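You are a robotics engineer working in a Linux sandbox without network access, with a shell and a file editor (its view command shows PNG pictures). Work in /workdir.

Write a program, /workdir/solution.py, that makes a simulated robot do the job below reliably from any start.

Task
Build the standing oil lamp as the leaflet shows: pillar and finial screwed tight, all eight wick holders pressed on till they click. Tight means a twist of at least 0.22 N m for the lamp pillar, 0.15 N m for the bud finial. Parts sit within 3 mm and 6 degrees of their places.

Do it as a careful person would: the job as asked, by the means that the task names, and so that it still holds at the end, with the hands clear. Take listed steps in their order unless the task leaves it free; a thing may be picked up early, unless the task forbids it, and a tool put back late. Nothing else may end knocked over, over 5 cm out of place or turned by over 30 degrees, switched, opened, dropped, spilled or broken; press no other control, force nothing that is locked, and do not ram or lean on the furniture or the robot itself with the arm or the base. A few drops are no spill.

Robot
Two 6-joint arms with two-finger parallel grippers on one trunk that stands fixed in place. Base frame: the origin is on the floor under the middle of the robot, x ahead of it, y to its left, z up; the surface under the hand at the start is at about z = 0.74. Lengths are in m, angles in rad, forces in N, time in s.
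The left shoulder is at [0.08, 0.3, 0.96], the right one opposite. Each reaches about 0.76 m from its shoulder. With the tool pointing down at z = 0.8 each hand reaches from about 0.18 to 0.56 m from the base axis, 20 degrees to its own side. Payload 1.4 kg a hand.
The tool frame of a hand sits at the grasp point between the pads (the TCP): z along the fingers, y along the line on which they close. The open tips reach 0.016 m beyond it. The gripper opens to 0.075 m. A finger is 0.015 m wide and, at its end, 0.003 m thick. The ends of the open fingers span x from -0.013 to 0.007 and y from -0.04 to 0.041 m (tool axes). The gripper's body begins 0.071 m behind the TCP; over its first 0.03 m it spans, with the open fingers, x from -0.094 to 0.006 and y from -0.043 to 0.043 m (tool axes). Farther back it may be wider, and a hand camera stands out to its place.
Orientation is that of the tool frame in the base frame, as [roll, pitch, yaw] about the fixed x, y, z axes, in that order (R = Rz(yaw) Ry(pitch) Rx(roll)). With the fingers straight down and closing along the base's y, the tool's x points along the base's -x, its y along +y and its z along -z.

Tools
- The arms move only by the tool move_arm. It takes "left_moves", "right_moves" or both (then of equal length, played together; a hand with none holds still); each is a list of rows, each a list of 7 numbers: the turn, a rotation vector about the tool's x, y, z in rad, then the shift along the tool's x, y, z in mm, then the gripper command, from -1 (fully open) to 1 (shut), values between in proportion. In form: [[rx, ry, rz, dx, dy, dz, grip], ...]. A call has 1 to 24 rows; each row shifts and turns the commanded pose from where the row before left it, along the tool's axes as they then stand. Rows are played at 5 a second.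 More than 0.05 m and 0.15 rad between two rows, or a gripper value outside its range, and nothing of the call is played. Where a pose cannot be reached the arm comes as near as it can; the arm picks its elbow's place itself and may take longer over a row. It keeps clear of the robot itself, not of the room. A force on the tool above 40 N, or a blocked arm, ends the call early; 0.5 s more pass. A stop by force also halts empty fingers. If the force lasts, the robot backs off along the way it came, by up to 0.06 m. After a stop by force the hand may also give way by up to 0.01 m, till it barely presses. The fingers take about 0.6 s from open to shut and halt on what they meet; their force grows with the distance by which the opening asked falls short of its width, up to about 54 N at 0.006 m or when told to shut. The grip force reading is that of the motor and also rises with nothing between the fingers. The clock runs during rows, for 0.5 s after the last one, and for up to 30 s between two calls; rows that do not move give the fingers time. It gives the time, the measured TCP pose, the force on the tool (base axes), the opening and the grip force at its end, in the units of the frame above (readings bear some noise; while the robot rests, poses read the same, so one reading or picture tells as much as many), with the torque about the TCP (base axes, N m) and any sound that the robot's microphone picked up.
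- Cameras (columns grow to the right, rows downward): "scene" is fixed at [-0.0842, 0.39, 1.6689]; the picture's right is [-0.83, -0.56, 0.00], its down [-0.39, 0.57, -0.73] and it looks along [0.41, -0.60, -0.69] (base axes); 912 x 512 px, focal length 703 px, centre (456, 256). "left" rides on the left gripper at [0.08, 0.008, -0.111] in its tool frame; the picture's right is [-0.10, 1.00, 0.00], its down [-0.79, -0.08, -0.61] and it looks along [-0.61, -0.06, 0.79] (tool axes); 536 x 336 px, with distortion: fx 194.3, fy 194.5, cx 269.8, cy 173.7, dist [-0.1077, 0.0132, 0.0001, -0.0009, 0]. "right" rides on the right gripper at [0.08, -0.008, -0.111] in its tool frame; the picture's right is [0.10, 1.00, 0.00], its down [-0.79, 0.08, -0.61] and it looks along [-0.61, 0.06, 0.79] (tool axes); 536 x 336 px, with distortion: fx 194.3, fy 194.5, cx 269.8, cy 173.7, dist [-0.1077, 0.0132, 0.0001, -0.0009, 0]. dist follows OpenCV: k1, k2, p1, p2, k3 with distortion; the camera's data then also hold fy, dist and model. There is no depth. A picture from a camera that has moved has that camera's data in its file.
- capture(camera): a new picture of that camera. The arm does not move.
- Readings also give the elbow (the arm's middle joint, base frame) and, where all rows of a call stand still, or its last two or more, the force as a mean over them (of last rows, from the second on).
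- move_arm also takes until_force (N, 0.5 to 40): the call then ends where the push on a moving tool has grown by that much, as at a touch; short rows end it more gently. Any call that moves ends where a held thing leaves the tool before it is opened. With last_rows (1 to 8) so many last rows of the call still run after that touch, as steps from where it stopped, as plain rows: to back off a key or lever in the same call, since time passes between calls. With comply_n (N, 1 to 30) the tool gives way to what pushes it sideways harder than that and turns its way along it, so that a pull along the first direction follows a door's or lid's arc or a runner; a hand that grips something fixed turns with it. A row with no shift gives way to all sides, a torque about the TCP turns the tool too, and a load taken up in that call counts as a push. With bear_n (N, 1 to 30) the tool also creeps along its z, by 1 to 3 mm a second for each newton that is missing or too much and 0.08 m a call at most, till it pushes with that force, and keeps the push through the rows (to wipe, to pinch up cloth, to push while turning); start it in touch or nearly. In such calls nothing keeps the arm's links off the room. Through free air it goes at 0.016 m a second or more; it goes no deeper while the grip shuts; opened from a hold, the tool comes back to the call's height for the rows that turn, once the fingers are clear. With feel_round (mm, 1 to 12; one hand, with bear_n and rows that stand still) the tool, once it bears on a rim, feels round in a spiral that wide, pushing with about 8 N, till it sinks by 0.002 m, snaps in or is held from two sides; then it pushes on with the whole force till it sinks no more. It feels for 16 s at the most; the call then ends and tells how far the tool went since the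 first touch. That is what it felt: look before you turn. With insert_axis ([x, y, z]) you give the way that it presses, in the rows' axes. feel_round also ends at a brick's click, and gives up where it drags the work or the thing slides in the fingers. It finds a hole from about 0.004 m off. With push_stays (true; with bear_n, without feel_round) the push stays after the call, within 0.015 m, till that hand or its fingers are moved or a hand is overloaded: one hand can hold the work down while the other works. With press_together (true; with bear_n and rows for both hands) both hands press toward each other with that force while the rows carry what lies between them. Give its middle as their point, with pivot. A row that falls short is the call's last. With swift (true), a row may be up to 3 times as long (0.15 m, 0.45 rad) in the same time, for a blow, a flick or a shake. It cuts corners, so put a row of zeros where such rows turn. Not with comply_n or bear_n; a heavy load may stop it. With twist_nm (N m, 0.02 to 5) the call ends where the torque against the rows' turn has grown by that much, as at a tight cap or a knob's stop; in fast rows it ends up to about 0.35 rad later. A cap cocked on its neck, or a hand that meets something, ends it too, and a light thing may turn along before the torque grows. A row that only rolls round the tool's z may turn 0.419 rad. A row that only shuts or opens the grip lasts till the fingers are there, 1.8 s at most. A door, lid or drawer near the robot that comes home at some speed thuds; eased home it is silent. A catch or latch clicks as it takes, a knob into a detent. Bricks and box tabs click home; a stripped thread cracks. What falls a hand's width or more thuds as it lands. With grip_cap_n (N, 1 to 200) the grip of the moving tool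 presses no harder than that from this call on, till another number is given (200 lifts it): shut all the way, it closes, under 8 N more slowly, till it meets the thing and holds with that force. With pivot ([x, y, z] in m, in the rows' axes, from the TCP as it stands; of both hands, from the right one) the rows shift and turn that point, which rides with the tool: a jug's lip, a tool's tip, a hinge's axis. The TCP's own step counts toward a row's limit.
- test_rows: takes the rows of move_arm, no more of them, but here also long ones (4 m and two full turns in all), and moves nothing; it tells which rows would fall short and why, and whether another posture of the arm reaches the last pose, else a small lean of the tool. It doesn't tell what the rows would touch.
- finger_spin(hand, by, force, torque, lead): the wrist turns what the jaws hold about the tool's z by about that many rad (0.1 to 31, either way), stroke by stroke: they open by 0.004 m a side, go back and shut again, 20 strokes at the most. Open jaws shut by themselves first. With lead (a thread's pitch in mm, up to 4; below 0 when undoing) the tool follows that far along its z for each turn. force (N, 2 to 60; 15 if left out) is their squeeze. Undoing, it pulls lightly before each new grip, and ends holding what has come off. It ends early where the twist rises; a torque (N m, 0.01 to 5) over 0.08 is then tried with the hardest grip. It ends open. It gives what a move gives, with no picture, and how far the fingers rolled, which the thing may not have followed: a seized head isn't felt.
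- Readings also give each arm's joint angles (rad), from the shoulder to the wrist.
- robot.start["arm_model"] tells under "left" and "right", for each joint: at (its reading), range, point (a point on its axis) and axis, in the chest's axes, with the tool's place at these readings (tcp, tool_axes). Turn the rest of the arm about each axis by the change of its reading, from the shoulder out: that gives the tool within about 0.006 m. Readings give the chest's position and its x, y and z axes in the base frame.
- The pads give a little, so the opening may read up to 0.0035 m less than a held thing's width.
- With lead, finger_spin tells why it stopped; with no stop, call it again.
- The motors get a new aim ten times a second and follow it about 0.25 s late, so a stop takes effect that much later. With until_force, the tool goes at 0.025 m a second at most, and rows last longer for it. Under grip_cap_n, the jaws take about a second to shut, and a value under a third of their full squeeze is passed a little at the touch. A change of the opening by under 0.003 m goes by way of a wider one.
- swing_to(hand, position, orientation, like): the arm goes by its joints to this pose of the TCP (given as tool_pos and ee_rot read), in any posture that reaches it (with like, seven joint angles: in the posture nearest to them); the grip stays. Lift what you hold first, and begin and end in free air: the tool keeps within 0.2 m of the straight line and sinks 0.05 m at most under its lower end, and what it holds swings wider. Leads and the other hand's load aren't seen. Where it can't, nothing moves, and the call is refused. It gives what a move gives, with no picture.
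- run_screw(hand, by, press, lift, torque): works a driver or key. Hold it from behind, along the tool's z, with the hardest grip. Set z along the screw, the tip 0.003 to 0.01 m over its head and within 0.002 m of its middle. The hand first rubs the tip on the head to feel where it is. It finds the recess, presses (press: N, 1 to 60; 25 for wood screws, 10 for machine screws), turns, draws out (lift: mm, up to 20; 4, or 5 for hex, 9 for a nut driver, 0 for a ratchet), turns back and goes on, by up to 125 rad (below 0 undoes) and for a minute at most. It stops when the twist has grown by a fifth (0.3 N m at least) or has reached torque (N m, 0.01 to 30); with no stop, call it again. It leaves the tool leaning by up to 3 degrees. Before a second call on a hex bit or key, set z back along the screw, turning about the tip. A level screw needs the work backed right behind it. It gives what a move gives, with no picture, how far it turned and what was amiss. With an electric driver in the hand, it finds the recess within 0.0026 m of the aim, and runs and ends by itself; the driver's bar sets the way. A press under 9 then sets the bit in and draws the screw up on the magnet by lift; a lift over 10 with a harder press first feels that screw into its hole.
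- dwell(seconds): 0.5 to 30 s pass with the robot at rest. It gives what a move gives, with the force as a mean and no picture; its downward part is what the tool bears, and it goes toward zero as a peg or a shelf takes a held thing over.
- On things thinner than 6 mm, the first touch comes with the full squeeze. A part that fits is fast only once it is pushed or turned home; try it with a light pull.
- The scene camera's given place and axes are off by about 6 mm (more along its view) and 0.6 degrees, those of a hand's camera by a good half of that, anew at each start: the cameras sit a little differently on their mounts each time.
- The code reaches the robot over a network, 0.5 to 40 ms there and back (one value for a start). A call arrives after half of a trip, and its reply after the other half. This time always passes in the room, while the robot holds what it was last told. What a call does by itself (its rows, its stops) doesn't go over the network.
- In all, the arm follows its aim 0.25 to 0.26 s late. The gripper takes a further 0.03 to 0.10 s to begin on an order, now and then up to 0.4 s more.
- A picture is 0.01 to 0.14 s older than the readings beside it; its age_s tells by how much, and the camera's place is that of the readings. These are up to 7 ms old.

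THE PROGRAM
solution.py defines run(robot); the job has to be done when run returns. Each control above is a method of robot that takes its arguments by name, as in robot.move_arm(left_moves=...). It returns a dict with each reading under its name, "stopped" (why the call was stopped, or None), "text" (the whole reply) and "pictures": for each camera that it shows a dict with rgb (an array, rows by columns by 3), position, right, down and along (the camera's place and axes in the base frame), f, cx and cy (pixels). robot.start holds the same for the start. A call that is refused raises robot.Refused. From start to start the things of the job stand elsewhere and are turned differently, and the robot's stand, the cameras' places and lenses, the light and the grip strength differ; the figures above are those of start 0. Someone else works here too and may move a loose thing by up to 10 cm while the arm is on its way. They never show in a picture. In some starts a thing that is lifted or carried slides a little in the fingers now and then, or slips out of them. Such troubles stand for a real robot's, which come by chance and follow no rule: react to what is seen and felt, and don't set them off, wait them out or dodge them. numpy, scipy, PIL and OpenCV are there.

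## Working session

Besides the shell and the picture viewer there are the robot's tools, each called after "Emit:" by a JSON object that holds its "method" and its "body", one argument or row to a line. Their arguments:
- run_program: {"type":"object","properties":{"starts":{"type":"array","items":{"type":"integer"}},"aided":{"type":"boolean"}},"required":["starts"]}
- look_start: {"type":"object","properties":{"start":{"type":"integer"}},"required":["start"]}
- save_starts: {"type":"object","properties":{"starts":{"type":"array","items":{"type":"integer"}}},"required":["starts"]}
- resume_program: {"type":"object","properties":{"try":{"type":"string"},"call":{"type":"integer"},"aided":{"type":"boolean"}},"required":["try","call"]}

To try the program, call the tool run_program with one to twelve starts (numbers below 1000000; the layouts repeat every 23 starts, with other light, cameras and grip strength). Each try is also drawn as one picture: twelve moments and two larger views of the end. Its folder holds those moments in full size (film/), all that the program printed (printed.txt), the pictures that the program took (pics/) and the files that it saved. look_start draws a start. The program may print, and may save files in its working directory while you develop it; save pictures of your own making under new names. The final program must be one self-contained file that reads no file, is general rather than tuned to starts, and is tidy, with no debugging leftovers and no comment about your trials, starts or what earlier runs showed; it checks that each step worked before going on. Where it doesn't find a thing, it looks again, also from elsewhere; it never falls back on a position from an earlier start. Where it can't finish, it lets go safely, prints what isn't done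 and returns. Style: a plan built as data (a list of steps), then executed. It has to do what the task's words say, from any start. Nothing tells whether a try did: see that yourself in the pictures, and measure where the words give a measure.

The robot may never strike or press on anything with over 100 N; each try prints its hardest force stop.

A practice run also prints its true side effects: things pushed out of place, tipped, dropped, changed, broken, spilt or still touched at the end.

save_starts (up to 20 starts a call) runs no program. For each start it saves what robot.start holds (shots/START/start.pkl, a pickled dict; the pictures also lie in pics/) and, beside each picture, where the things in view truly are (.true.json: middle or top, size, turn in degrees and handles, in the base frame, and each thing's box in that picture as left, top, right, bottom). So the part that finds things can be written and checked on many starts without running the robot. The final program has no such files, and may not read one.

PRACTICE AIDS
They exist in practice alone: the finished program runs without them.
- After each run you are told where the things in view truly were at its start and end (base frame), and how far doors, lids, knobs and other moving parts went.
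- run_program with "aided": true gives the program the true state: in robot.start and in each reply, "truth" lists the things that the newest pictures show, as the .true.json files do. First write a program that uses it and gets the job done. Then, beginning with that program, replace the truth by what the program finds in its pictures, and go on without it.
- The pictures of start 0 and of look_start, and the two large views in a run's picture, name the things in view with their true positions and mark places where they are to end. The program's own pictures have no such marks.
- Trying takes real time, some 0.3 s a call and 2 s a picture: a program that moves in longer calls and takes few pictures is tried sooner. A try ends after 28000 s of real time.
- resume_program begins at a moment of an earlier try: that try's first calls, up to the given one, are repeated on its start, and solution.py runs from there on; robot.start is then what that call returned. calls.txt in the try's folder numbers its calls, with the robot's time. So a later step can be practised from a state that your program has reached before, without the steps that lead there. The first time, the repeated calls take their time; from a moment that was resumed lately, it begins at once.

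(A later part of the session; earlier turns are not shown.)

View /workdir/view/t.png

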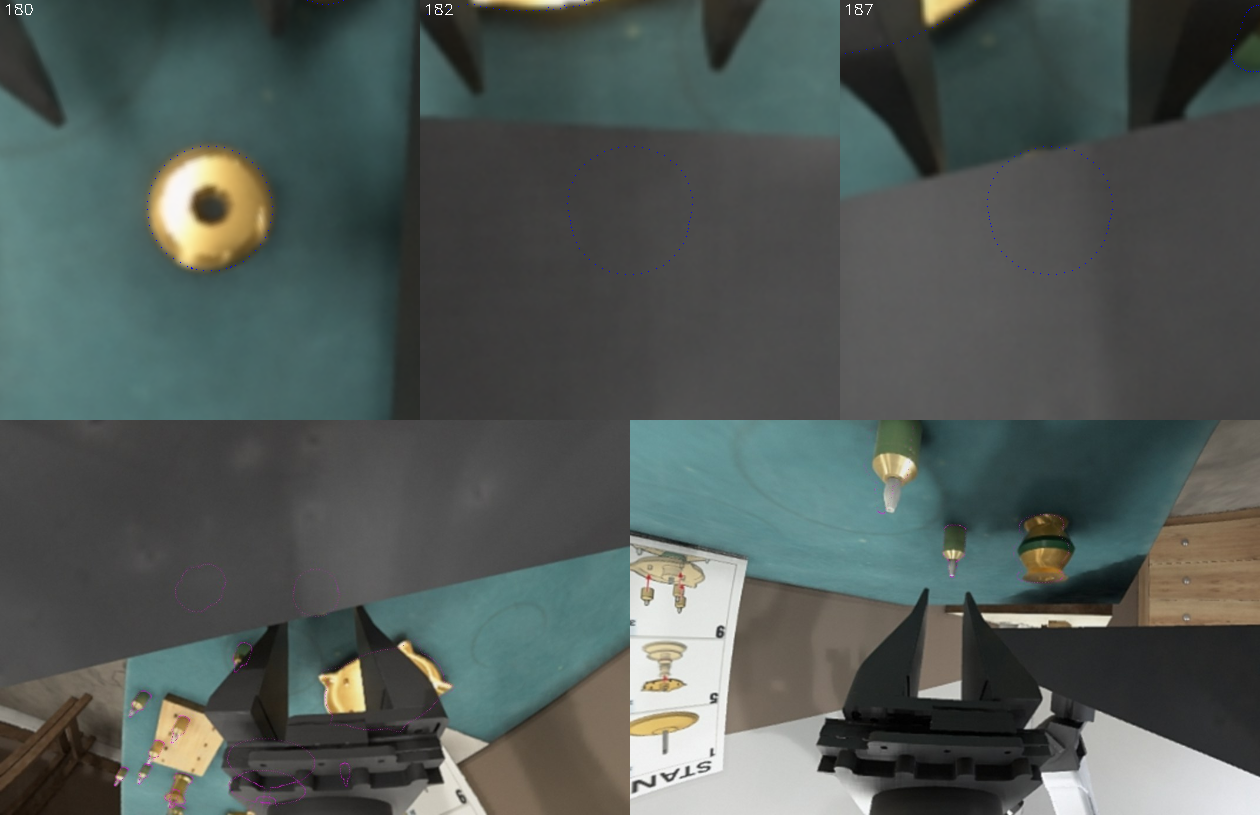

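```bash
cd /workdir; wc -l src/*.py dev/tracer.py; cat src/a_base.py src/c_room.py
```

```text
   472 src/a_base.py
   159 src/b_shapes.py
    91 src/c_room.py
   184 src/d_hand.py
   125 src/e_bench.py
   181 src/f_find.py
   132 src/g_plan.py
   196 src/h_scene.py
   449 src/i_build.py
   113 dev/tracer.py
  2102 total
import cv2
import numpy as np
from scipy import ndimage
from scipy.spatial.transform import Rotation

MM = 1e-3
DEG = np.pi / 180
TABLE_Z = 0.74
UP = np.array([0.0, 0.0, 1.0])


# ---------------------------------------------------------------- geometry

def rot(vector):
    return cv2.Rodrigues(np.asarray(vector, float))[0]


def rotvec(matrix):
    return Rotation.from_matrix(matrix[:3, :3]).as_rotvec()


def pose(position=(0, 0, 0), axes=np.eye(3)):
    result = np.eye(4)
    result[:3, :3], result[:3, 3] = axes, position
    return result


def pose_from_axes(position, x, y, z):
    u, _, v = np.linalg.svd(np.array([x, y, z], float).T)
    return pose(position, u @ v)


def inverse(frame):
    return pose(-frame[:3, :3].T @ frame[:3, 3], frame[:3, :3].T)


def apply(frame, points):
    return np.asarray(points) @ frame[:3, :3].T + frame[:3, 3]


def apply_each(frames, points):
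    return points @ np.swapaxes(frames[..., :3, :3], -1, -2) + frames[..., None, :3, 3]


def shifted(frames, shift):
    result = np.array(frames)
    result[..., :3, 3] += shift
    return result


def raised(frames, height):
    return shifted(frames, UP * height)


def turn_about(point, vector):
    """The motion that turns space about a line through a point."""
    axes = rot(vector)
    return pose(point - axes @ point, axes)


def between(a, b, share):
    axes = a[:3, :3] @ rot(share * rotvec(inverse(a) @ b))
    return pose(a[:3, 3] + share * (b[:3, 3] - a[:3, 3]), axes)


def unit(vectors):
    return vectors / (np.linalg.norm(vectors, axis=-1, keepdims=True) + 1e-12)


def length(vectors):
    return np.linalg.norm(vectors, axis=-1)


def wrap(angle, period=2 * np.pi):
    return (angle + period / 2) % period - period / 2


def heading(vector):
    return np.arctan2(vector[1], vector[0])


def along(angle):
    return np.array([np.cos(angle), np.sin(angle), 0.0])


def turns(axis, angles):
    """Poses turned about the x, y or z axis (0, 1, 2), one for each angle."""
    angles, a, b = np.asarray(angles, float), (axis + 1) % 3, (axis + 2) % 3
    frames = np.tile(np.eye(4), angles.shape + (1, 1))
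    frames[..., a, a] = frames[..., b, b] = np.cos(angles)
    frames[..., b, a], frames[..., a, b] = np.sin(angles), -np.sin(angles)
    return frames


def tool_turns(yaw, tilt=0.0, roll=0.0):
    """Fingers down with the gripper's body toward yaw, leaning toward yaw by tilt, rolled about the fingers."""
    return turns(2, yaw) @ turns(1, np.pi - np.asarray(tilt)) @ turns(2, roll)


def grid(*ranges):
    """All combinations of the ranges' values, one array for each range."""
    return [values.ravel() for values in np.meshgrid(*ranges, indexing="ij")]


def thin(points, cell):
    return points[np.unique(np.floor(points / cell).astype(int), axis=0, return_index=True)[1]]


def segment_distance(points, a, b):
    share = np.clip(np.sum((points - a) * (b - a), -1) / np.sum((b - a) ** 2, -1), 0, 1)
    return length(points - a - share[..., None] * (b - a))


# ---------------------------------------------------------------- the arm as it really stands

class ArmModel:
    """Kinematics of one arm, and the errors between its readings and its true pose."""

    MOVING = [0, 1, 3, 4, 5, 6]
    UPPER, FORE, WRIST, CRANK, ELBOW_BEND = 0.264, 0.2522, 0.074, 0.02, 0.2402
    HAND = np.array([0.044, 0.0, 0.1663])
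    # joint zeros (6), camera turn (3), camera shift (3), sag per N m (joints 2 to 5), play (joints 4 and 5),
    # the base's lean (2) and shift (3)
    PRIOR = np.r_[np.zeros(12), np.array([0.05, 0.09, 0.25, 0.5, 0.1, 0.08]) * DEG, np.zeros(5)]
    SPREAD = np.r_[[3 * DEG] * 6, [0.35 * DEG] * 3, [4 * MM] * 3, np.array([0.02, 0.04, 0.15, 0.2, 0.05, 0.05]) * DEG,
                   [0.5 * DEG] * 2, 8 * MM, 8 * MM, 4 * MM]
    JITTER = np.array([0.08, 0.04, 0.05, 0.08, 0.12, 0.12]) * DEG

    def __init__(self, start, side):
        model, chest = start["arm_model"][side], np.array(start["chest position"])
        self.side, self.mirror = side, 1 if side == "right" else -1
        self.at = np.array(model["at"])[self.MOVING]
        self.limits = np.array(model["range"])[self.MOVING]
        self.points = np.array(model["point"])[self.MOVING] + chest
        self.axes = unit(np.array(model["axis"])[self.MOVING])
        self.home = pose_from_axes(model["tcp"] + chest, *model["tool_axes"])
        self.base = np.r_[self.points[0, :2], self.points[1, 2]]
        self.mount = inverse(self.read(start)) @ camera_pose(start["pictures"][side])
        self.errors = self.PRIOR.copy()

    def read(self, reply):
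        axes = Rotation.from_euler("xyz", reply[self.side + "_ee_rot"]).as_matrix()
        return pose(reply[self.side + "_tool_pos"], axes)

    def angles(self, reply):
        return np.array(reply[self.side + "_joint angles"])[self.MOVING]

    def chain(self, q):
        """The tool's pose, and a point and the axis of each joint."""
        frame, points, axes = np.eye(4), [], []
        for point, axis, angle in zip(self.points, self.axes, q - self.at):
            points.append(apply(frame, point))
            axes.append(frame[:3, :3] @ axis)
            frame = frame @ turn_about(point, axis * angle)
        return frame @ self.home, np.array(points), np.array(axes)

    def solve(self, tools):
        """Joint angles for tool poses, and whether the arm is long enough for them."""
        tools = np.asarray(tools)
        wrist = tools[..., :3, 3] - tools[..., :3, :3] @ self.HAND - self.base
        bearing = np.arctan2(wrist[..., 1], wrist[..., 0])
        c, s = np.cos(bearing)[..., None], np.sin(bearing)[..., None]
        out = c * tools[..., 0, :3] + s * tools[..., 1, :3]
        side = c * tools[..., 1, :3] - s * tools[..., 0, :3]
        pitch = np.arctan2(out[..., 2], tools[..., 2, 2]) % (2 * np.pi)
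        u = length(wrist[..., :2]) - self.CRANK - self.WRIST * np.sin(pitch)
        v = wrist[..., 2] - self.WRIST * np.cos(pitch)
        stretch = (u * u + v * v - self.UPPER ** 2 - self.FORE ** 2) / (2 * self.UPPER * self.FORE)
        bend = np.arccos(np.clip(stretch, -1, 1))
        shoulder = np.arctan2(u, v) - np.arctan2(self.FORE * np.sin(bend), self.UPPER + self.FORE * np.cos(bend))
        elbow = bend + self.ELBOW_BEND
        q = np.stack([self.mirror * bearing, shoulder, elbow, pitch - shoulder - elbow,
                      np.pi / 2 - self.mirror * np.arcsin(np.clip(side[..., 2], -1, 1)),
                      self.mirror * np.arctan2(side[..., 0], side[..., 1])], -1)
        return q, abs(stretch) < 1

    def postures(self, tools):
        """Joint angles as they would read at true tool poses, and how far they keep from the joints' limits."""
        q, reached = self.solve(inverse(self.stand()) @ tools)
        q = q - self.errors[:6]
        return q, np.where(reached, self.margin(q), -1.0)

    def margin(self, q):
        limits = np.minimum(q - self.limits[:, 0], self.limits[:, 1] - q).min(-1)
        return np.minimum(limits, q[..., 2] - self.ELBOW_BEND - 3 * DEG)

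    def tools(self, q):
        """True tool poses and skeletons for joint angles as read."""
        tools, skeletons = self.forward(q + self.errors[:6])
        return self.stand() @ tools, apply(self.stand(), skeletons)

    def forward(self, q):
        """Tool poses for arrays of joint angles, and the arm's skeleton: shoulder, elbow, wrist, the wrist's motor."""
        bearing, shoulder, elbow, wrist, swing, roll = np.moveaxis(np.asarray(q)[..., None], -2, 0)
        out = np.concatenate([np.cos(bearing), self.mirror * np.sin(bearing), 0 * bearing], -1)
        side = np.cross(UP, out)

        def way(pitch):
            return np.sin(pitch) * out + np.cos(pitch) * UP

        pitch = shoulder + elbow + wrist
        first = self.base + self.CRANK * out
        second = first + self.UPPER * way(shoulder)
        third = second + self.FORE * way(shoulder + elbow - self.ELBOW_BEND)
        centre = third + self.WRIST * way(pitch)
        z = np.sin(swing) * way(pitch) + self.mirror * np.cos(swing) * side
        x, y = way(pitch + np.pi / 2), np.cross(z, way(pitch + np.pi / 2))
        x, y = np.cos(roll) * x + self.mirror * np.sin(roll) * y, np.cos(roll) * y - self.mirror * np.sin(roll) * x
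        tools = np.zeros(out.shape[:-1] + (4, 4))
        tools[..., :3, :3], tools[..., 3, 3] = np.stack([x, y, z], -1), 1
        tools[..., :3, 3] = centre + tools[..., :3, :3] @ self.HAND
        return tools, np.stack([first, second, third, centre, centre + 0.06 * way(pitch - np.pi / 2)], -2)

    def error_terms(self, q):
        """How the error figures add up to each joint's error in this posture."""
        tool, points, axes = self.chain(q)
        wrist = apply(tool, -self.HAND)
        masses = [(1.4, (points[1] + points[2]) / 2), (1.0, (points[2] + points[3]) / 2),
                  (0.45, 0.7 * wrist + 0.3 * points[3]), (0.9, wrist + 0.053 * tool[:3, 2])]
        terms = np.zeros((6, len(self.PRIOR)))
        terms[:, :6] = np.eye(6)
        for j in range(1, 5):
            moment = sum(mass * (centre - points[j]) for mass, centre in masses[j - 1:])
            torque = 9.81 * (axes[j, 1] * moment[0] - axes[j, 0] * moment[1])
            terms[j, 11 + j] = torque
            if j >= 3:
                terms[j, 13 + j] = np.tanh(torque / 0.03)
        return terms

    def stand(self):
        return shifted(turn_about(self.base, np.r_[self.errors[18:20], 0]), self.errors[20:23])

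    def correction(self, q, slack=0.0):
        """The motion that takes the pose as read to the true pose."""
        true = self.stand() @ self.chain(q + self.error_terms(q) @ self.errors + slack)[0]
        return true @ inverse(self.chain(q)[0])

    def camera_in_tool(self):
        return self.mount @ pose(self.errors[9:12], rot(self.errors[6:9]))

    def twists(self, q, camera):
        """The camera's twist (turn, then shift at the origin) for each error figure and for each joint."""
        terms = self.error_terms(q)
        _, points, axes = self.chain(q + terms @ self.errors)
        points, axes = apply(self.stand(), points), axes @ self.stand()[:3, :3].T
        joints = np.vstack([axes.T, np.cross(points, axes).T])
        figures = joints @ terms
        figures[:, 6:9] = np.vstack([camera[:3, :3], np.cross(camera[:3, 3], camera[:3, :3].T).T])
        figures[3:, 9:12] = camera[:3, :3]
        figures[:, 18:20] = np.vstack([np.eye(3), np.cross(self.base, np.eye(3)).T])[:, :2]
        figures[3:, 20:23] = np.eye(3)
        return figures, joints


# ---------------------------------------------------------------- pictures

def camera_pose(picture):
    return pose_from_axes(picture["position"], picture["right"], picture["down"], picture["along"])


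def blur(image, sigma):
    return cv2.GaussianBlur(image, (0, 0), sigma)


def grown(mask, pixels):
    """A mask widened by so many pixels, or narrowed if that is negative."""
    disc = cv2.getStructuringElement(cv2.MORPH_ELLIPSE, (2 * abs(pixels) + 1,) * 2)
    return (cv2.dilate if pixels > 0 else cv2.erode)(np.uint8(mask), disc) > 0


def sample(image, pixels, outside=0.0):
    """Bilinear values of an image at an array of pixels."""
    flat = np.asarray(pixels, np.float32).reshape(-1, 2)
    padded = np.zeros((len(flat) // 512 + 1, 512, 2), np.float32)
    padded.reshape(-1, 2)[:len(flat)] = flat
    values = cv2.remap(image, padded, None, cv2.INTER_LINEAR, borderValue=(outside,) * 4)
    return values.reshape(-1, *image.shape[2:])[:len(flat)].reshape(np.shape(pixels)[:-1] + image.shape[2:])


class View:
    """A picture with its camera's pose. Its pixels are sorted into table, warm (brass, wood) and pale (paper)."""

    def __init__(self, picture, arm=None, reply=None):
        self.rgb = np.asarray(picture["rgb"]).astype(np.float32)
        self.focal = np.array([picture["f"], picture.get("fy", picture["f"])])
        self.centre = np.array([picture["cx"], picture["cy"]], float)
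        self.dist = np.array(picture.get("dist", np.zeros(5)), float)
        self.given = self.camera = camera_pose(picture)
        self.arm, self.slack = arm, np.zeros(6)
        if arm:
            self.q, self.gap = arm.angles(reply), reply[arm.side + "_finger_gap"]
            self.place()
        red, green, blue = np.moveaxis(np.log(blur(self.rgb, 0.8) + 6), 2, 0)
        teal = (green - red > 0.15) & (blue - red > 0.1) & (green - blue > -0.12)
        hue, light = np.median([(blue - red)[teal], green[teal]], 1) if teal.sum() > 200 else (0.35, 4.9)
        self.table = (blue - red > 0.45 * hue) & (green - red > 0.12) & (green - blue > -0.12)
        self.warm = (green - blue > 0.2) & ~self.table
        self.pale = (green > light + 0.2) & ~self.warm & ~self.table

    def place(self):
        """Put the camera where the arm's model says that it was."""
        arm = self.arm
        self.tool = arm.correction(self.q, self.slack) @ self.given @ inverse(arm.mount)
        self.camera = self.tool @ arm.camera_in_tool()

    @property
    def eye(self):
        return self.camera[:3, 3]

    def project(self, points):
        local = (points - self.eye) @ self.camera[:3, :3]
        x, y = np.moveaxis(local[..., :2] / np.maximum(local[..., 2:], 1e-4), -1, 0)
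        k1, k2, p1, p2, _ = self.dist
        r2 = np.minimum(x * x + y * y, 6.0)
        scale = 1 + r2 * (k1 + k2 * r2)
        bent = [x * scale + 2 * p1 * x * y + p2 * (r2 + 2 * x * x), y * scale + p1 * (r2 + 2 * y * y) + 2 * p2 * x * y]
        return np.clip(np.stack(bent, -1) * self.focal + self.centre, -9e3, 9e3)

    def region(self, corners):
        """The pixels within a flat polygon in space."""
        rim = np.linspace(corners, np.roll(corners, -1, 0), 60, axis=1).reshape(-1, 3)
        local = apply(inverse(self.camera), rim)
        local[:, 2] = np.maximum(local[:, 2], length(local[:, :2]) / 2.4)
        mask = np.zeros(self.table.shape, np.uint8)
        return cv2.fillPoly(mask, [np.int32(self.project(apply(self.camera, local)) * 16)], 1, shift=4) > 0

    def inside(self, pixels, border=2):
        rows, columns = self.rgb.shape[:2]
        return np.all((pixels > border) & (pixels < np.array([columns, rows]) - 1 - border), -1)


# ---------------------------------------------------------------- the table's grain as a reference

class TableMap:
    """A mosaic of the table top's grain. Matching pictures by it calibrates the arms and places each picture."""

    CELL, ORIGIN, SHAPE = 1.25 * MM, np.array([-0.05, -1.0]), (800, 1400)
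    HALF_PATCH, STRIDE = 18, 24

    def __init__(self):
        self.total = np.zeros(self.SHAPE, np.float32)
        self.weight = np.zeros(self.SHAPE, np.float32)

    @classmethod
    def points(cls, cells):
        xy = cls.ORIGIN + np.asarray(cells) * cls.CELL
        return np.concatenate([xy, np.full(xy.shape[:-1] + (1,), TABLE_Z)], -1)

    @classmethod
    def grain(cls, view):
        """The view's band-passed table grain seen from straight above, and the weight of each cell."""
        coarse = cls.points(np.moveaxis(np.mgrid[1.5:cls.SHAPE[0]:4, 1.5:cls.SHAPE[1]:4], 0, -1))
        pixels = cv2.resize(view.project(coarse).astype(np.float32), cls.SHAPE[::-1])
        distance = length(coarse - view.eye)
        sharp = np.clip(1.25 - distance ** 1.5 / np.sqrt(view.eye[2] - TABLE_Z) / view.focal[0] / (3.2 * MM), 0, 1)
        clear = cv2.erode(view.table.astype(np.uint8), np.ones((7, 7)), borderValue=0).astype(np.float32)
        weight = (cv2.remap(clear, pixels, None, cv2.INTER_LINEAR) > 0.99) * cv2.resize(
            sharp.astype(np.float32), cls.SHAPE[::-1])
        mask = (weight > 0).astype(np.float32)
        shade = cv2.remap(blur(np.log(view.rgb.sum(2) + 9), 0.5), pixels, None, cv2.INTER_LINEAR) * mask
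        fine, broad = (blur(shade, sigma) / (blur(mask, sigma) + 1e-6) for sigma in (1.0, 3.2))
        return np.clip(fine - broad, -0.015, 0.015) * mask, weight

    @classmethod
    def match(cls, first, second, reach):
        """Table points in the first grain picture, the same in the second, and how sure each pair is."""
        (a, mask_a), (b, mask_b) = [np.float32([image, weight > 0]) for image, weight in (first, second)]
        half, steps = cls.HALF_PATCH, int(np.ceil(reach / cls.CELL)) + 1
        edge = half + steps
        cover = cv2.blur(mask_a * mask_b, (2 * half + 1,) * 2)[edge:-edge:cls.STRIDE, edge:-edge:cls.STRIDE]
        found = []
        for i, j in np.argwhere(cover > 0.4) * cls.STRIDE + edge:
            patch = np.s_[i - half:i + half + 1, j - half:j + half + 1]
            window = np.s_[i - edge:i + edge + 1, j - edge:j + edge + 1]
            cross, own, other, area = (cv2.matchTemplate(big, small, cv2.TM_CCORR) for big, small in (
                (b[window], a[patch]), (mask_b[window], a[patch] ** 2),
                (b[window] ** 2, mask_a[patch]), (mask_b[window], mask_a[patch])))
            score = cross / np.sqrt(np.maximum(own * other, 1e-10)) * (area > 0.25 * a[patch].size)
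            sure = score * np.sqrt(np.maximum(area, 0) / a[patch].size)
            u, v = np.unravel_index(sure.argmax(), sure.shape)
            if sure[u, v] < 0.33 or not (0 < u < 2 * steps and 0 < v < 2 * steps):
                continue
            fine = [np.clip((low - high) / (2 * min(low + high - 2 * top, -1e-6)), -1, 1)
                    for low, top, high in (score[u - 1:u + 2, v], score[u, v - 1:v + 2])]
            middle = np.argwhere(mask_a[patch] * mask_b[patch] > 0).mean(0) + (i - half, j - half)
            found.append([*middle, *(middle + (u - steps, v - steps) + fine), sure[u, v]])
        found = np.array(found).reshape(-1, 5)
        return cls.points(found[:, :2]), cls.points(found[:, 2:4]), found[:, 4]

    @staticmethod
    def ground(view, local):
        """Where rays (as points in the camera's frame) meet the table, and how that moves with the camera's twist."""
        rays = local @ view.camera[:3, :3].T
        points = view.eye + rays * ((TABLE_Z - view.eye[2]) / rays[:, 2:])
        slide = np.zeros((len(rays), 2, 3))
        slide[:, 0, 0] = slide[:, 1, 1] = 1
        slide[:, :, 2] = -rays[:, :2] / rays[:, 2:]
        return points[:, :2], np.concatenate([np.cross(points[:, None], slide), slide], 2)

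    def calibrate(self, views, reaches=(0.04, 0.025, 0.01, 0.004, 0.003)):
        """Fit the arms' errors so that all views agree on the grain. Returns how many matches agree."""
        for reach in reaches:
            agreeing = self._adjust(views, self._link(views, reach), reach)
        self.total[:], self.weight[:] = 0, 0
        for view in views:
            self.add(self.grain(view))
        return agreeing

    def _link(self, views, reach):
        grains = [(np.float16(image), weight > 0) for image, weight in map(self.grain, views)]
        seen, links = [mask[::8, ::8] for _, mask in grains], []
        for i, view in enumerate(views):
            shared = [np.sum(seen[i] & seen[j]) for j in range(i)]
            for j in set(np.argsort(shared)[-4:]) | set(range(max(i - 2, 0), i)):
                a, b, sure = self.match(grains[i], grains[j], reach)
                if len(sure) >= 4:
                    links.append((i, j, apply(inverse(view.camera), a), apply(inverse(views[j].camera), b), sure))
        return links

    def _adjust(self, views, links, reach):
        arms = list({view.arm.side: view.arm for view in views}.values())
        count = len(ArmModel.PRIOR)
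        spread = np.r_[np.tile(ArmModel.SPREAD, len(arms)), np.tile(ArmModel.JITTER, len(views))]
        agreeing = 0
        for scale in np.geomspace(reach / 2, max(reach / 16, 0.5 * MM), 10):
            twists = np.zeros((len(views), 6, len(spread)))
            for i, view in enumerate(views):
                first, own = count * arms.index(view.arm), count * len(arms) + 6 * i
                twists[i, :, first:first + count], twists[i, :, own:own + 6] = view.arm.twists(view.q, view.camera)
            offset = np.concatenate([arm.errors - arm.PRIOR for arm in arms] + [view.slack for view in views])
            normal, pull, agreeing = np.diag(spread ** -2), offset / spread ** 2, 0
            for i, j, a, b, sure in links:
                (here, move_a), (there, move_b) = self.ground(views[i], a), self.ground(views[j], b)
                miss = length(here - there)
                weight = np.repeat(sure ** 2 / (1 + (miss / scale) ** 2) ** 2 / (1.5 * scale) ** 2, 2)
                move, both = np.concatenate([move_a, -move_b], 2).reshape(-1, 12), np.vstack([twists[i], twists[j]])
                normal += both.T @ ((move.T * weight) @ move) @ both
                pull += both.T @ ((move.T * weight) @ (here - there).ravel())
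                agreeing += np.sum(miss < MM)
            step = -np.linalg.solve(normal, pull)
            for k, arm in enumerate(arms):
                arm.errors = arm.errors + step[count * k:count * (k + 1)]
            for view, change in zip(views, step[count * len(arms):].reshape(-1, 6)):
                view.slack = view.slack + change
                view.place()
        return agreeing

    def add(self, grain):
        self.total += grain[0] * grain[1] ** 2
        self.weight += grain[1] ** 2

    def register(self, view):
        """Correct a hand camera's pose by the mosaic, and add the picture to it. True if they matched."""
        mosaic = (self.total / (self.weight + 1e-6), self.weight)
        a, b, sure = self.match(self.grain(view), mosaic, 5 * MM)
        local, spread, miss = apply(inverse(view.camera), a), 1.5 * ArmModel.JITTER, np.zeros(0)
        for scale in np.geomspace(3 * MM, 0.5 * MM, 8) if len(sure) >= 6 else ():
            here, move = self.ground(view, local)
            miss = length(here - b[:, :2])
            weight = np.repeat(sure ** 2 / (1 + (miss / scale) ** 2) ** 2 / scale ** 2, 2)
            move = move.reshape(-1, 6) @ view.arm.twists(view.q, view.camera)[1]
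            view.slack = view.slack - np.linalg.solve(
                (move.T * weight) @ move + np.diag(spread ** -2),
                (move.T * weight) @ (here - b[:, :2]).ravel() + view.slack / spread ** 2)
            view.place()
        view.matches = int(np.sum(miss < MM))
        if view.matches < 6:
            view.slack = np.zeros(6)
            view.place()
            return False
        self.add(self.grain(view))
        return True
from b_shapes import *


# ---------------------------------------------------------------- the room that an arm takes up

class Solid:
    """Convex blocks, given by their corners in mm, with a table of distances to them."""

    def __init__(self, blocks, cell):
        blocks = [np.array(block, float) * MM for block in blocks]
        self.blocks, self.corners, self.cell = blocks, np.vstack(blocks), cell
        self.low = self.corners.min(0) - 0.045
        self.last = np.int32((self.corners.max(0) + 0.045 - self.low) / cell)
        filled = np.zeros(self.last + 1, bool)
        for block in blocks:
            first, last = (np.int32((end - self.low) / cell) for end in (block.min(0), block.max(0) + 2 * cell))
            window = tuple(slice(a, b) for a, b in zip(first, last))
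            points, planes = np.moveaxis(np.mgrid[window], 0, -1) * cell + self.low, ConvexHull(block).equations
            filled[window] |= np.all([points @ plane[:3] + plane[3] < cell / 3 for plane in planes], 0)
        inner, outer = (np.float32(ndimage.distance_transform_edt(mask)) for mask in (filled, ~filled))
        self.table = (outer - inner) * cell

    def distance(self, points):
        cells = np.clip(np.int32((points - self.low) / self.cell + 0.5), 0, self.last)
        return self.table[cells[..., 0], cells[..., 1], cells[..., 2]]


def slabs(*levels):
    """Corners of a block from its sections (z, x from, x to, y from, y to)."""
    return [(x, y, z) for z, *sides in levels for x in sides[:2] for y in sides[2:]]


FINGER = Solid([slabs((16, -8, 6.5, 0, 3), (0, -20, 6.5, 0, 5), (-20, -35, 6.5, 0, 10)),
                slabs((-20, -35, 6.5, 0, 10), (-38, -55, 6.5, 0, 17)),
                slabs((-38, -55, 6.5, 0, 17), (-52, -94, 6.5, 0, 23), (-64, -94, 6.5, 0, 15))], MM)
PALM = Solid([slabs((-64, -94, 6.5, -43, 43), (-101, -94, 6.5, -43, 43)),
              [(-44 + 31 * np.cos(a), 31 * np.sin(a), z) for a in np.arange(8) * np.pi / 4 for z in (-95, -200)],
              slabs((-100, -96, -60, -18, 18), (-136, -96, -60, -18, 18)),
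              slabs((-125, -44, 90, -16, 16), (-139, -44, 90, -16, 16)),
              [(x, y, z) for x, z in ((95, -113), (113, -133), (93, -149), (76, -129)) for y in (-22, 22)]], 2 * MM)


def hand_corners(gap):
    finger = FINGER.corners + (0, gap / 2, 0)
    return np.vstack([finger, finger * (1, -1, 1), PALM.corners])


def hand_distance(local, gap):
    """Distance from points in the tool frame to the hand."""
    beside = np.stack([local[..., 0], abs(local[..., 1]) - gap / 2, local[..., 2]], -1)
    return np.minimum(FINGER.distance(beside), PALM.distance(local))


def trunk_distance(corners):
    beyond = np.stack([corners[..., 0] - 0.165, abs(corners[..., 1]) - 0.45, abs(corners[..., 2] - 0.83) - 0.05], -1)
    return beyond.max(-1).min(-1)


def own_clearance(model, q, gap):
    """For arrays of joint angles, how far the hand keeps from the table, the trunk and its own arm.

    The further a place is from the fingertips, the less exactly it is known, and the more room it is given.
    """
    (tools, skeletons), own = model.tools(q), hand_corners(gap)
    corners = apply_each(tools, own)
    return np.min([(corners[..., 2] - TABLE_Z - 0.03 * length(own)).min(-1) + 0.002,
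                   trunk_distance(apply_each(model.forward(q)[0], own)), trunk_distance(corners) + 0.015,
                   segment_distance(corners, skeletons[:, :1], skeletons[:, 1:2]).min(-1) - 0.055,
                   segment_distance(corners, model.base, model.base - 0.1 * UP).min(-1) - 0.09], 0)


def clearance(model, q, gap, points, load=None):
    """For arrays of joint angles, how far the arm, its hand and its load keep from points."""
    tools, skeletons = model.tools(q)
    corners, room = apply_each(tools, hand_corners(gap)), np.full(len(q), 0.04)
    tall = thin(points[points[:, 2] > TABLE_Z + 0.09], 0.012)
    for part in np.array_split(np.arange(len(q)), len(q) // 30 + 1) if len(q) else ():
        def near(cloud, places, reach):
            return np.float32(cloud[np.all((cloud > places.min((0, 1)) - reach) & (cloud < places.max((0, 1)) + reach), 1)])

        frames = np.float32(tools[part])
        local = (near(points, corners[part], 0.12 if load else 0.04) - frames[:, None, :3, 3]) @ frames[:, :3, :3]
        found = [hand_distance(local, gap) - 0.02 * np.minimum(length(local), 0.2)]
        beside = near(tall, skeletons[part], 0.1)
        for link, radius in enumerate((0.055, 0.06, 0.045, 0.042)):
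            found.append(segment_distance(beside, skeletons[part, link, None], skeletons[part, link + 1, None]) - radius)
        if load:
            found.append(load.shape.distance(apply(inverse(load.in_hand), local)))
            found.append(apply_each(tools[part] @ load.in_hand, load.shape.hull)[..., 2] - TABLE_Z)
        room[part] = np.concatenate(found, 1).min(1, initial=0.04)
    return room
```

```bash
cd /workdir; cat src/d_hand.py
```

```text
from c_room import *


# ---------------------------------------------------------------- moving a hand

class Trouble(Exception):
    """A step did not go as meant."""


class Hand:
    """One arm, moved by true poses of its tool.

    Slack and offset are what the last picture added to the arm's model. The aim runs ahead of the tool by the lead,
    against sag, and the command runs ahead of the aim by each joint's drag, against friction.
    """

    OPEN = 0.075
    # for each joint: how far friction holds it back, and how far it yields to a N m
    LAG = np.array([0.05, 0.15, 0.06, 0.36, 0.3, 0.36]) * DEG
    YIELD = np.array([0.13, 0.13, 0.15, 1.0, 1.2, 1.2]) * DEG
    TOUCH = 2.5

    def __init__(self, robot, side):
        self.robot, self.side, self.reply = robot, side, robot.start
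        self.model = ArmModel(robot.start, side)
        self.command, self.grip = self.model.read(robot.start), -1.0
        self.lead, self.slack, self.offset = np.zeros(6), np.zeros(6), np.eye(4)
        self.aim, self.drag = self.command, np.zeros(6)
        self.load, self.clicked = None, False

    @property
    def q(self):
        return self.model.solve(self.model.read(self.reply))[0]

    @property
    def tool(self):
        return self.offset @ self.model.correction(self.q, self.slack) @ self.model.read(self.reply)

    @property
    def gap(self):
        return self.reply[self.side + "_finger_gap"]

    @property
    def borne(self):
        return self.reply[self.side + "_wrist_force"][2]

    @property
    def twist(self):
        return self.reply[self.side + "_wrist_torque"][2]

    def as_read(self, tool):
        """The pose that the arm reads when its tool truly stands at this one."""
        q = self.model.postures(tool)[0]
        for _ in range(2):
            read = inverse(self.offset @ self.model.correction(q, self.slack)) @ tool
            q = self.model.solve(read)[0]
        return read

    def rows_to(self, aim, step=0.04):
        """Rows for a straight line to a pose as read."""
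        start, rows = self.aim, []
        change = inverse(start) @ aim
        count = int(max(length(change[:3, 3]) / step, length(rotvec(change)) / 0.12)) + 1
        for k in range(1, count + 1):
            before, self.aim = self.aim, between(start, aim, k / count)
            q = self.model.solve(np.array([before, self.aim]))[0]
            self.drag = np.clip(self.drag + 10 * (q[1] - q[0]), -self.LAG, self.LAG)
            plain, ahead = self.model.forward(np.array([q[1], q[1] + self.drag]))[0]
            command = ahead @ inverse(plain) @ self.aim
            change, self.command = inverse(self.command) @ command, command
            rows.append(np.r_[rotvec(change), change[:3, 3] / MM, self.grip].tolist())
        return rows

    def still(self, count):
        return [[0.0] * 6 + [self.grip]] * count

    def play(self, rows):
        """Play rows. It is trouble if they are cut short, or if the load has left the fingers."""
        for first in range(0, len(rows), 24):
            self.reply = self.robot.move_arm(**{self.side + "_moves": rows[first:first + 24]})
            self.clicked |= "snap" in str(self.reply.get("heard"))
            cause = self.reply["stopped"] or next((key for key in self.reply if "out of reach" in key), None)
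            if cause:
                self.aim = self.command = self.model.read(self.reply)
                self.lead[:] = self.drag[:] = 0
            if self.load and self.gap < 0.5 * self.load.shape.grip_width:
                name, self.load = self.load.shape.name, None
                raise Trouble(f"the {name} slipped out of the fingers")
            if cause:
                raise Trouble(cause)

    def go(self, *tools, leads=None):
        """Go through true poses, in straight lines, with the present lead or with one for each pose."""
        rows = []
        for tool, lead in zip(tools, leads or [self.lead] * len(tools)):
            read, self.lead = self.as_read(tool), lead.copy()
            rows += self.rows_to(pose(read[:3, 3] + lead[3:], rot(lead[:3]) @ read[:3, :3]), 0.012)
        self.play(rows and rows + self.still(1))

    def travel(self, space, tool):
        """Go to a true pose: straight out into free air, round what is in the way, and straight in."""
        leaving, entering = space.way_out(self.tool), space.way_out(tool)[::-1]
        way = space.route(*self.model.postures(np.array([leaving[-1], entering[0]]))[0])
        if way is None:
            raise Trouble("no free way")
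        self.go(*leaving[1:])
        self.lead, self.slack, self.offset, rows = np.zeros(6), np.zeros(6), np.eye(4), []
        for first, last, room in zip(way[0], way[0][1:], way[1]):
            for q in space.line(first, last, float(np.clip(2 * room, 0.015, 0.06)))[1:]:
                rows += self.rows_to(self.model.forward(q)[0])
            rows += self.still(1)
        self.play(rows)
        if len(entering) > 1:
            self.settle(entering[0], 2 * MM)
            self.go(*entering[1:])

    def miss(self, tool):
        now = self.tool
        return np.r_[rotvec(tool @ inverse(now)), tool[:3, 3] - now[:3, 3]]

    def above(self, tool):
        return self.tool[2, 3] - tool[2, 3]

    def learn(self, tool):
        """Lead the aim by what the soft joints fall short of this pose."""
        miss = self.miss(tool)
        self.lead += 0.6 * np.r_[miss[:3] * (abs(miss[:3]) > 0.6 * DEG), miss[3:]]
        self.lead = np.clip(self.lead, *np.outer((-1, 1), np.repeat((4 * DEG, 0.02), 3)))

    def settle(self, tool, tolerance=0.8 * MM):
        for _ in range(5):
            self.go(tool)
            miss = self.miss(tool)
            if length(miss[3:] * (1, 1, 0.5)) < tolerance and length(miss[:3]) < 1.2 * DEG:
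                break
            self.learn(tool)

    def press(self, force):
        """From where the hand stands, push straight down with a force."""
        q = self.q
        tool, points, axes = self.model.chain(q)
        torques = -force * np.cross(axes, tool[:3, 3] - points)[:, 2]
        self.play(self.rows_to(self.model.forward(q + self.YIELD * torques)[0], 4 * MM) + self.still(1))

    def lower(self, tool, free, spots=(), beyond=0.0):
        """Go straight down to a pose, or a little beyond it, till something bears the hand or a click is heard.

        Heights count from the pose. Under the height free, what is held may be guided by a rod; near the heights
        in spots a touch is likely. Returns the height at which the hand ends.
        """
        height, forces, self.clicked = self.above(tool), [], False
        for _ in range(80):
            if height <= -beyond or self.clicked:
                break
            nearest = min((abs(height - spot) for spot in spots), default=1.0)
            height = max(height - np.clip(0.5 * nearest - MM, 1.5 * MM, 5 * MM), -beyond)
            self.go(raised(tool, height))
            forces.append(self.borne)
            idle = np.median(forces[:3])
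            if self.borne > idle + self.TOUCH or self.above(tool) > height + 6 * MM:
                self.press(idle + 2 * self.TOUCH)
                if self.borne > idle + self.TOUCH:
                    break
                height = self.above(tool)
            elif height >= free:
                self.learn(raised(tool, height))
        return self.above(tool)

    def relax(self):
        """Stop pushing on what the hand touches."""
        self.go(self.tool)

    def open_to(self, gap):
        grip, self.load = float(np.clip(1 - 2 * gap / self.OPEN, -1, 1)), None
        if grip != self.grip:
            self.grip = grip
            self.play(self.still(2))

    def shut(self):
        self.grip = 1.0
        self.play(self.still(3))

    def picture(self):
        return View(self.robot.capture(camera=self.side)["pictures"][self.side], self.model, self.reply)
```

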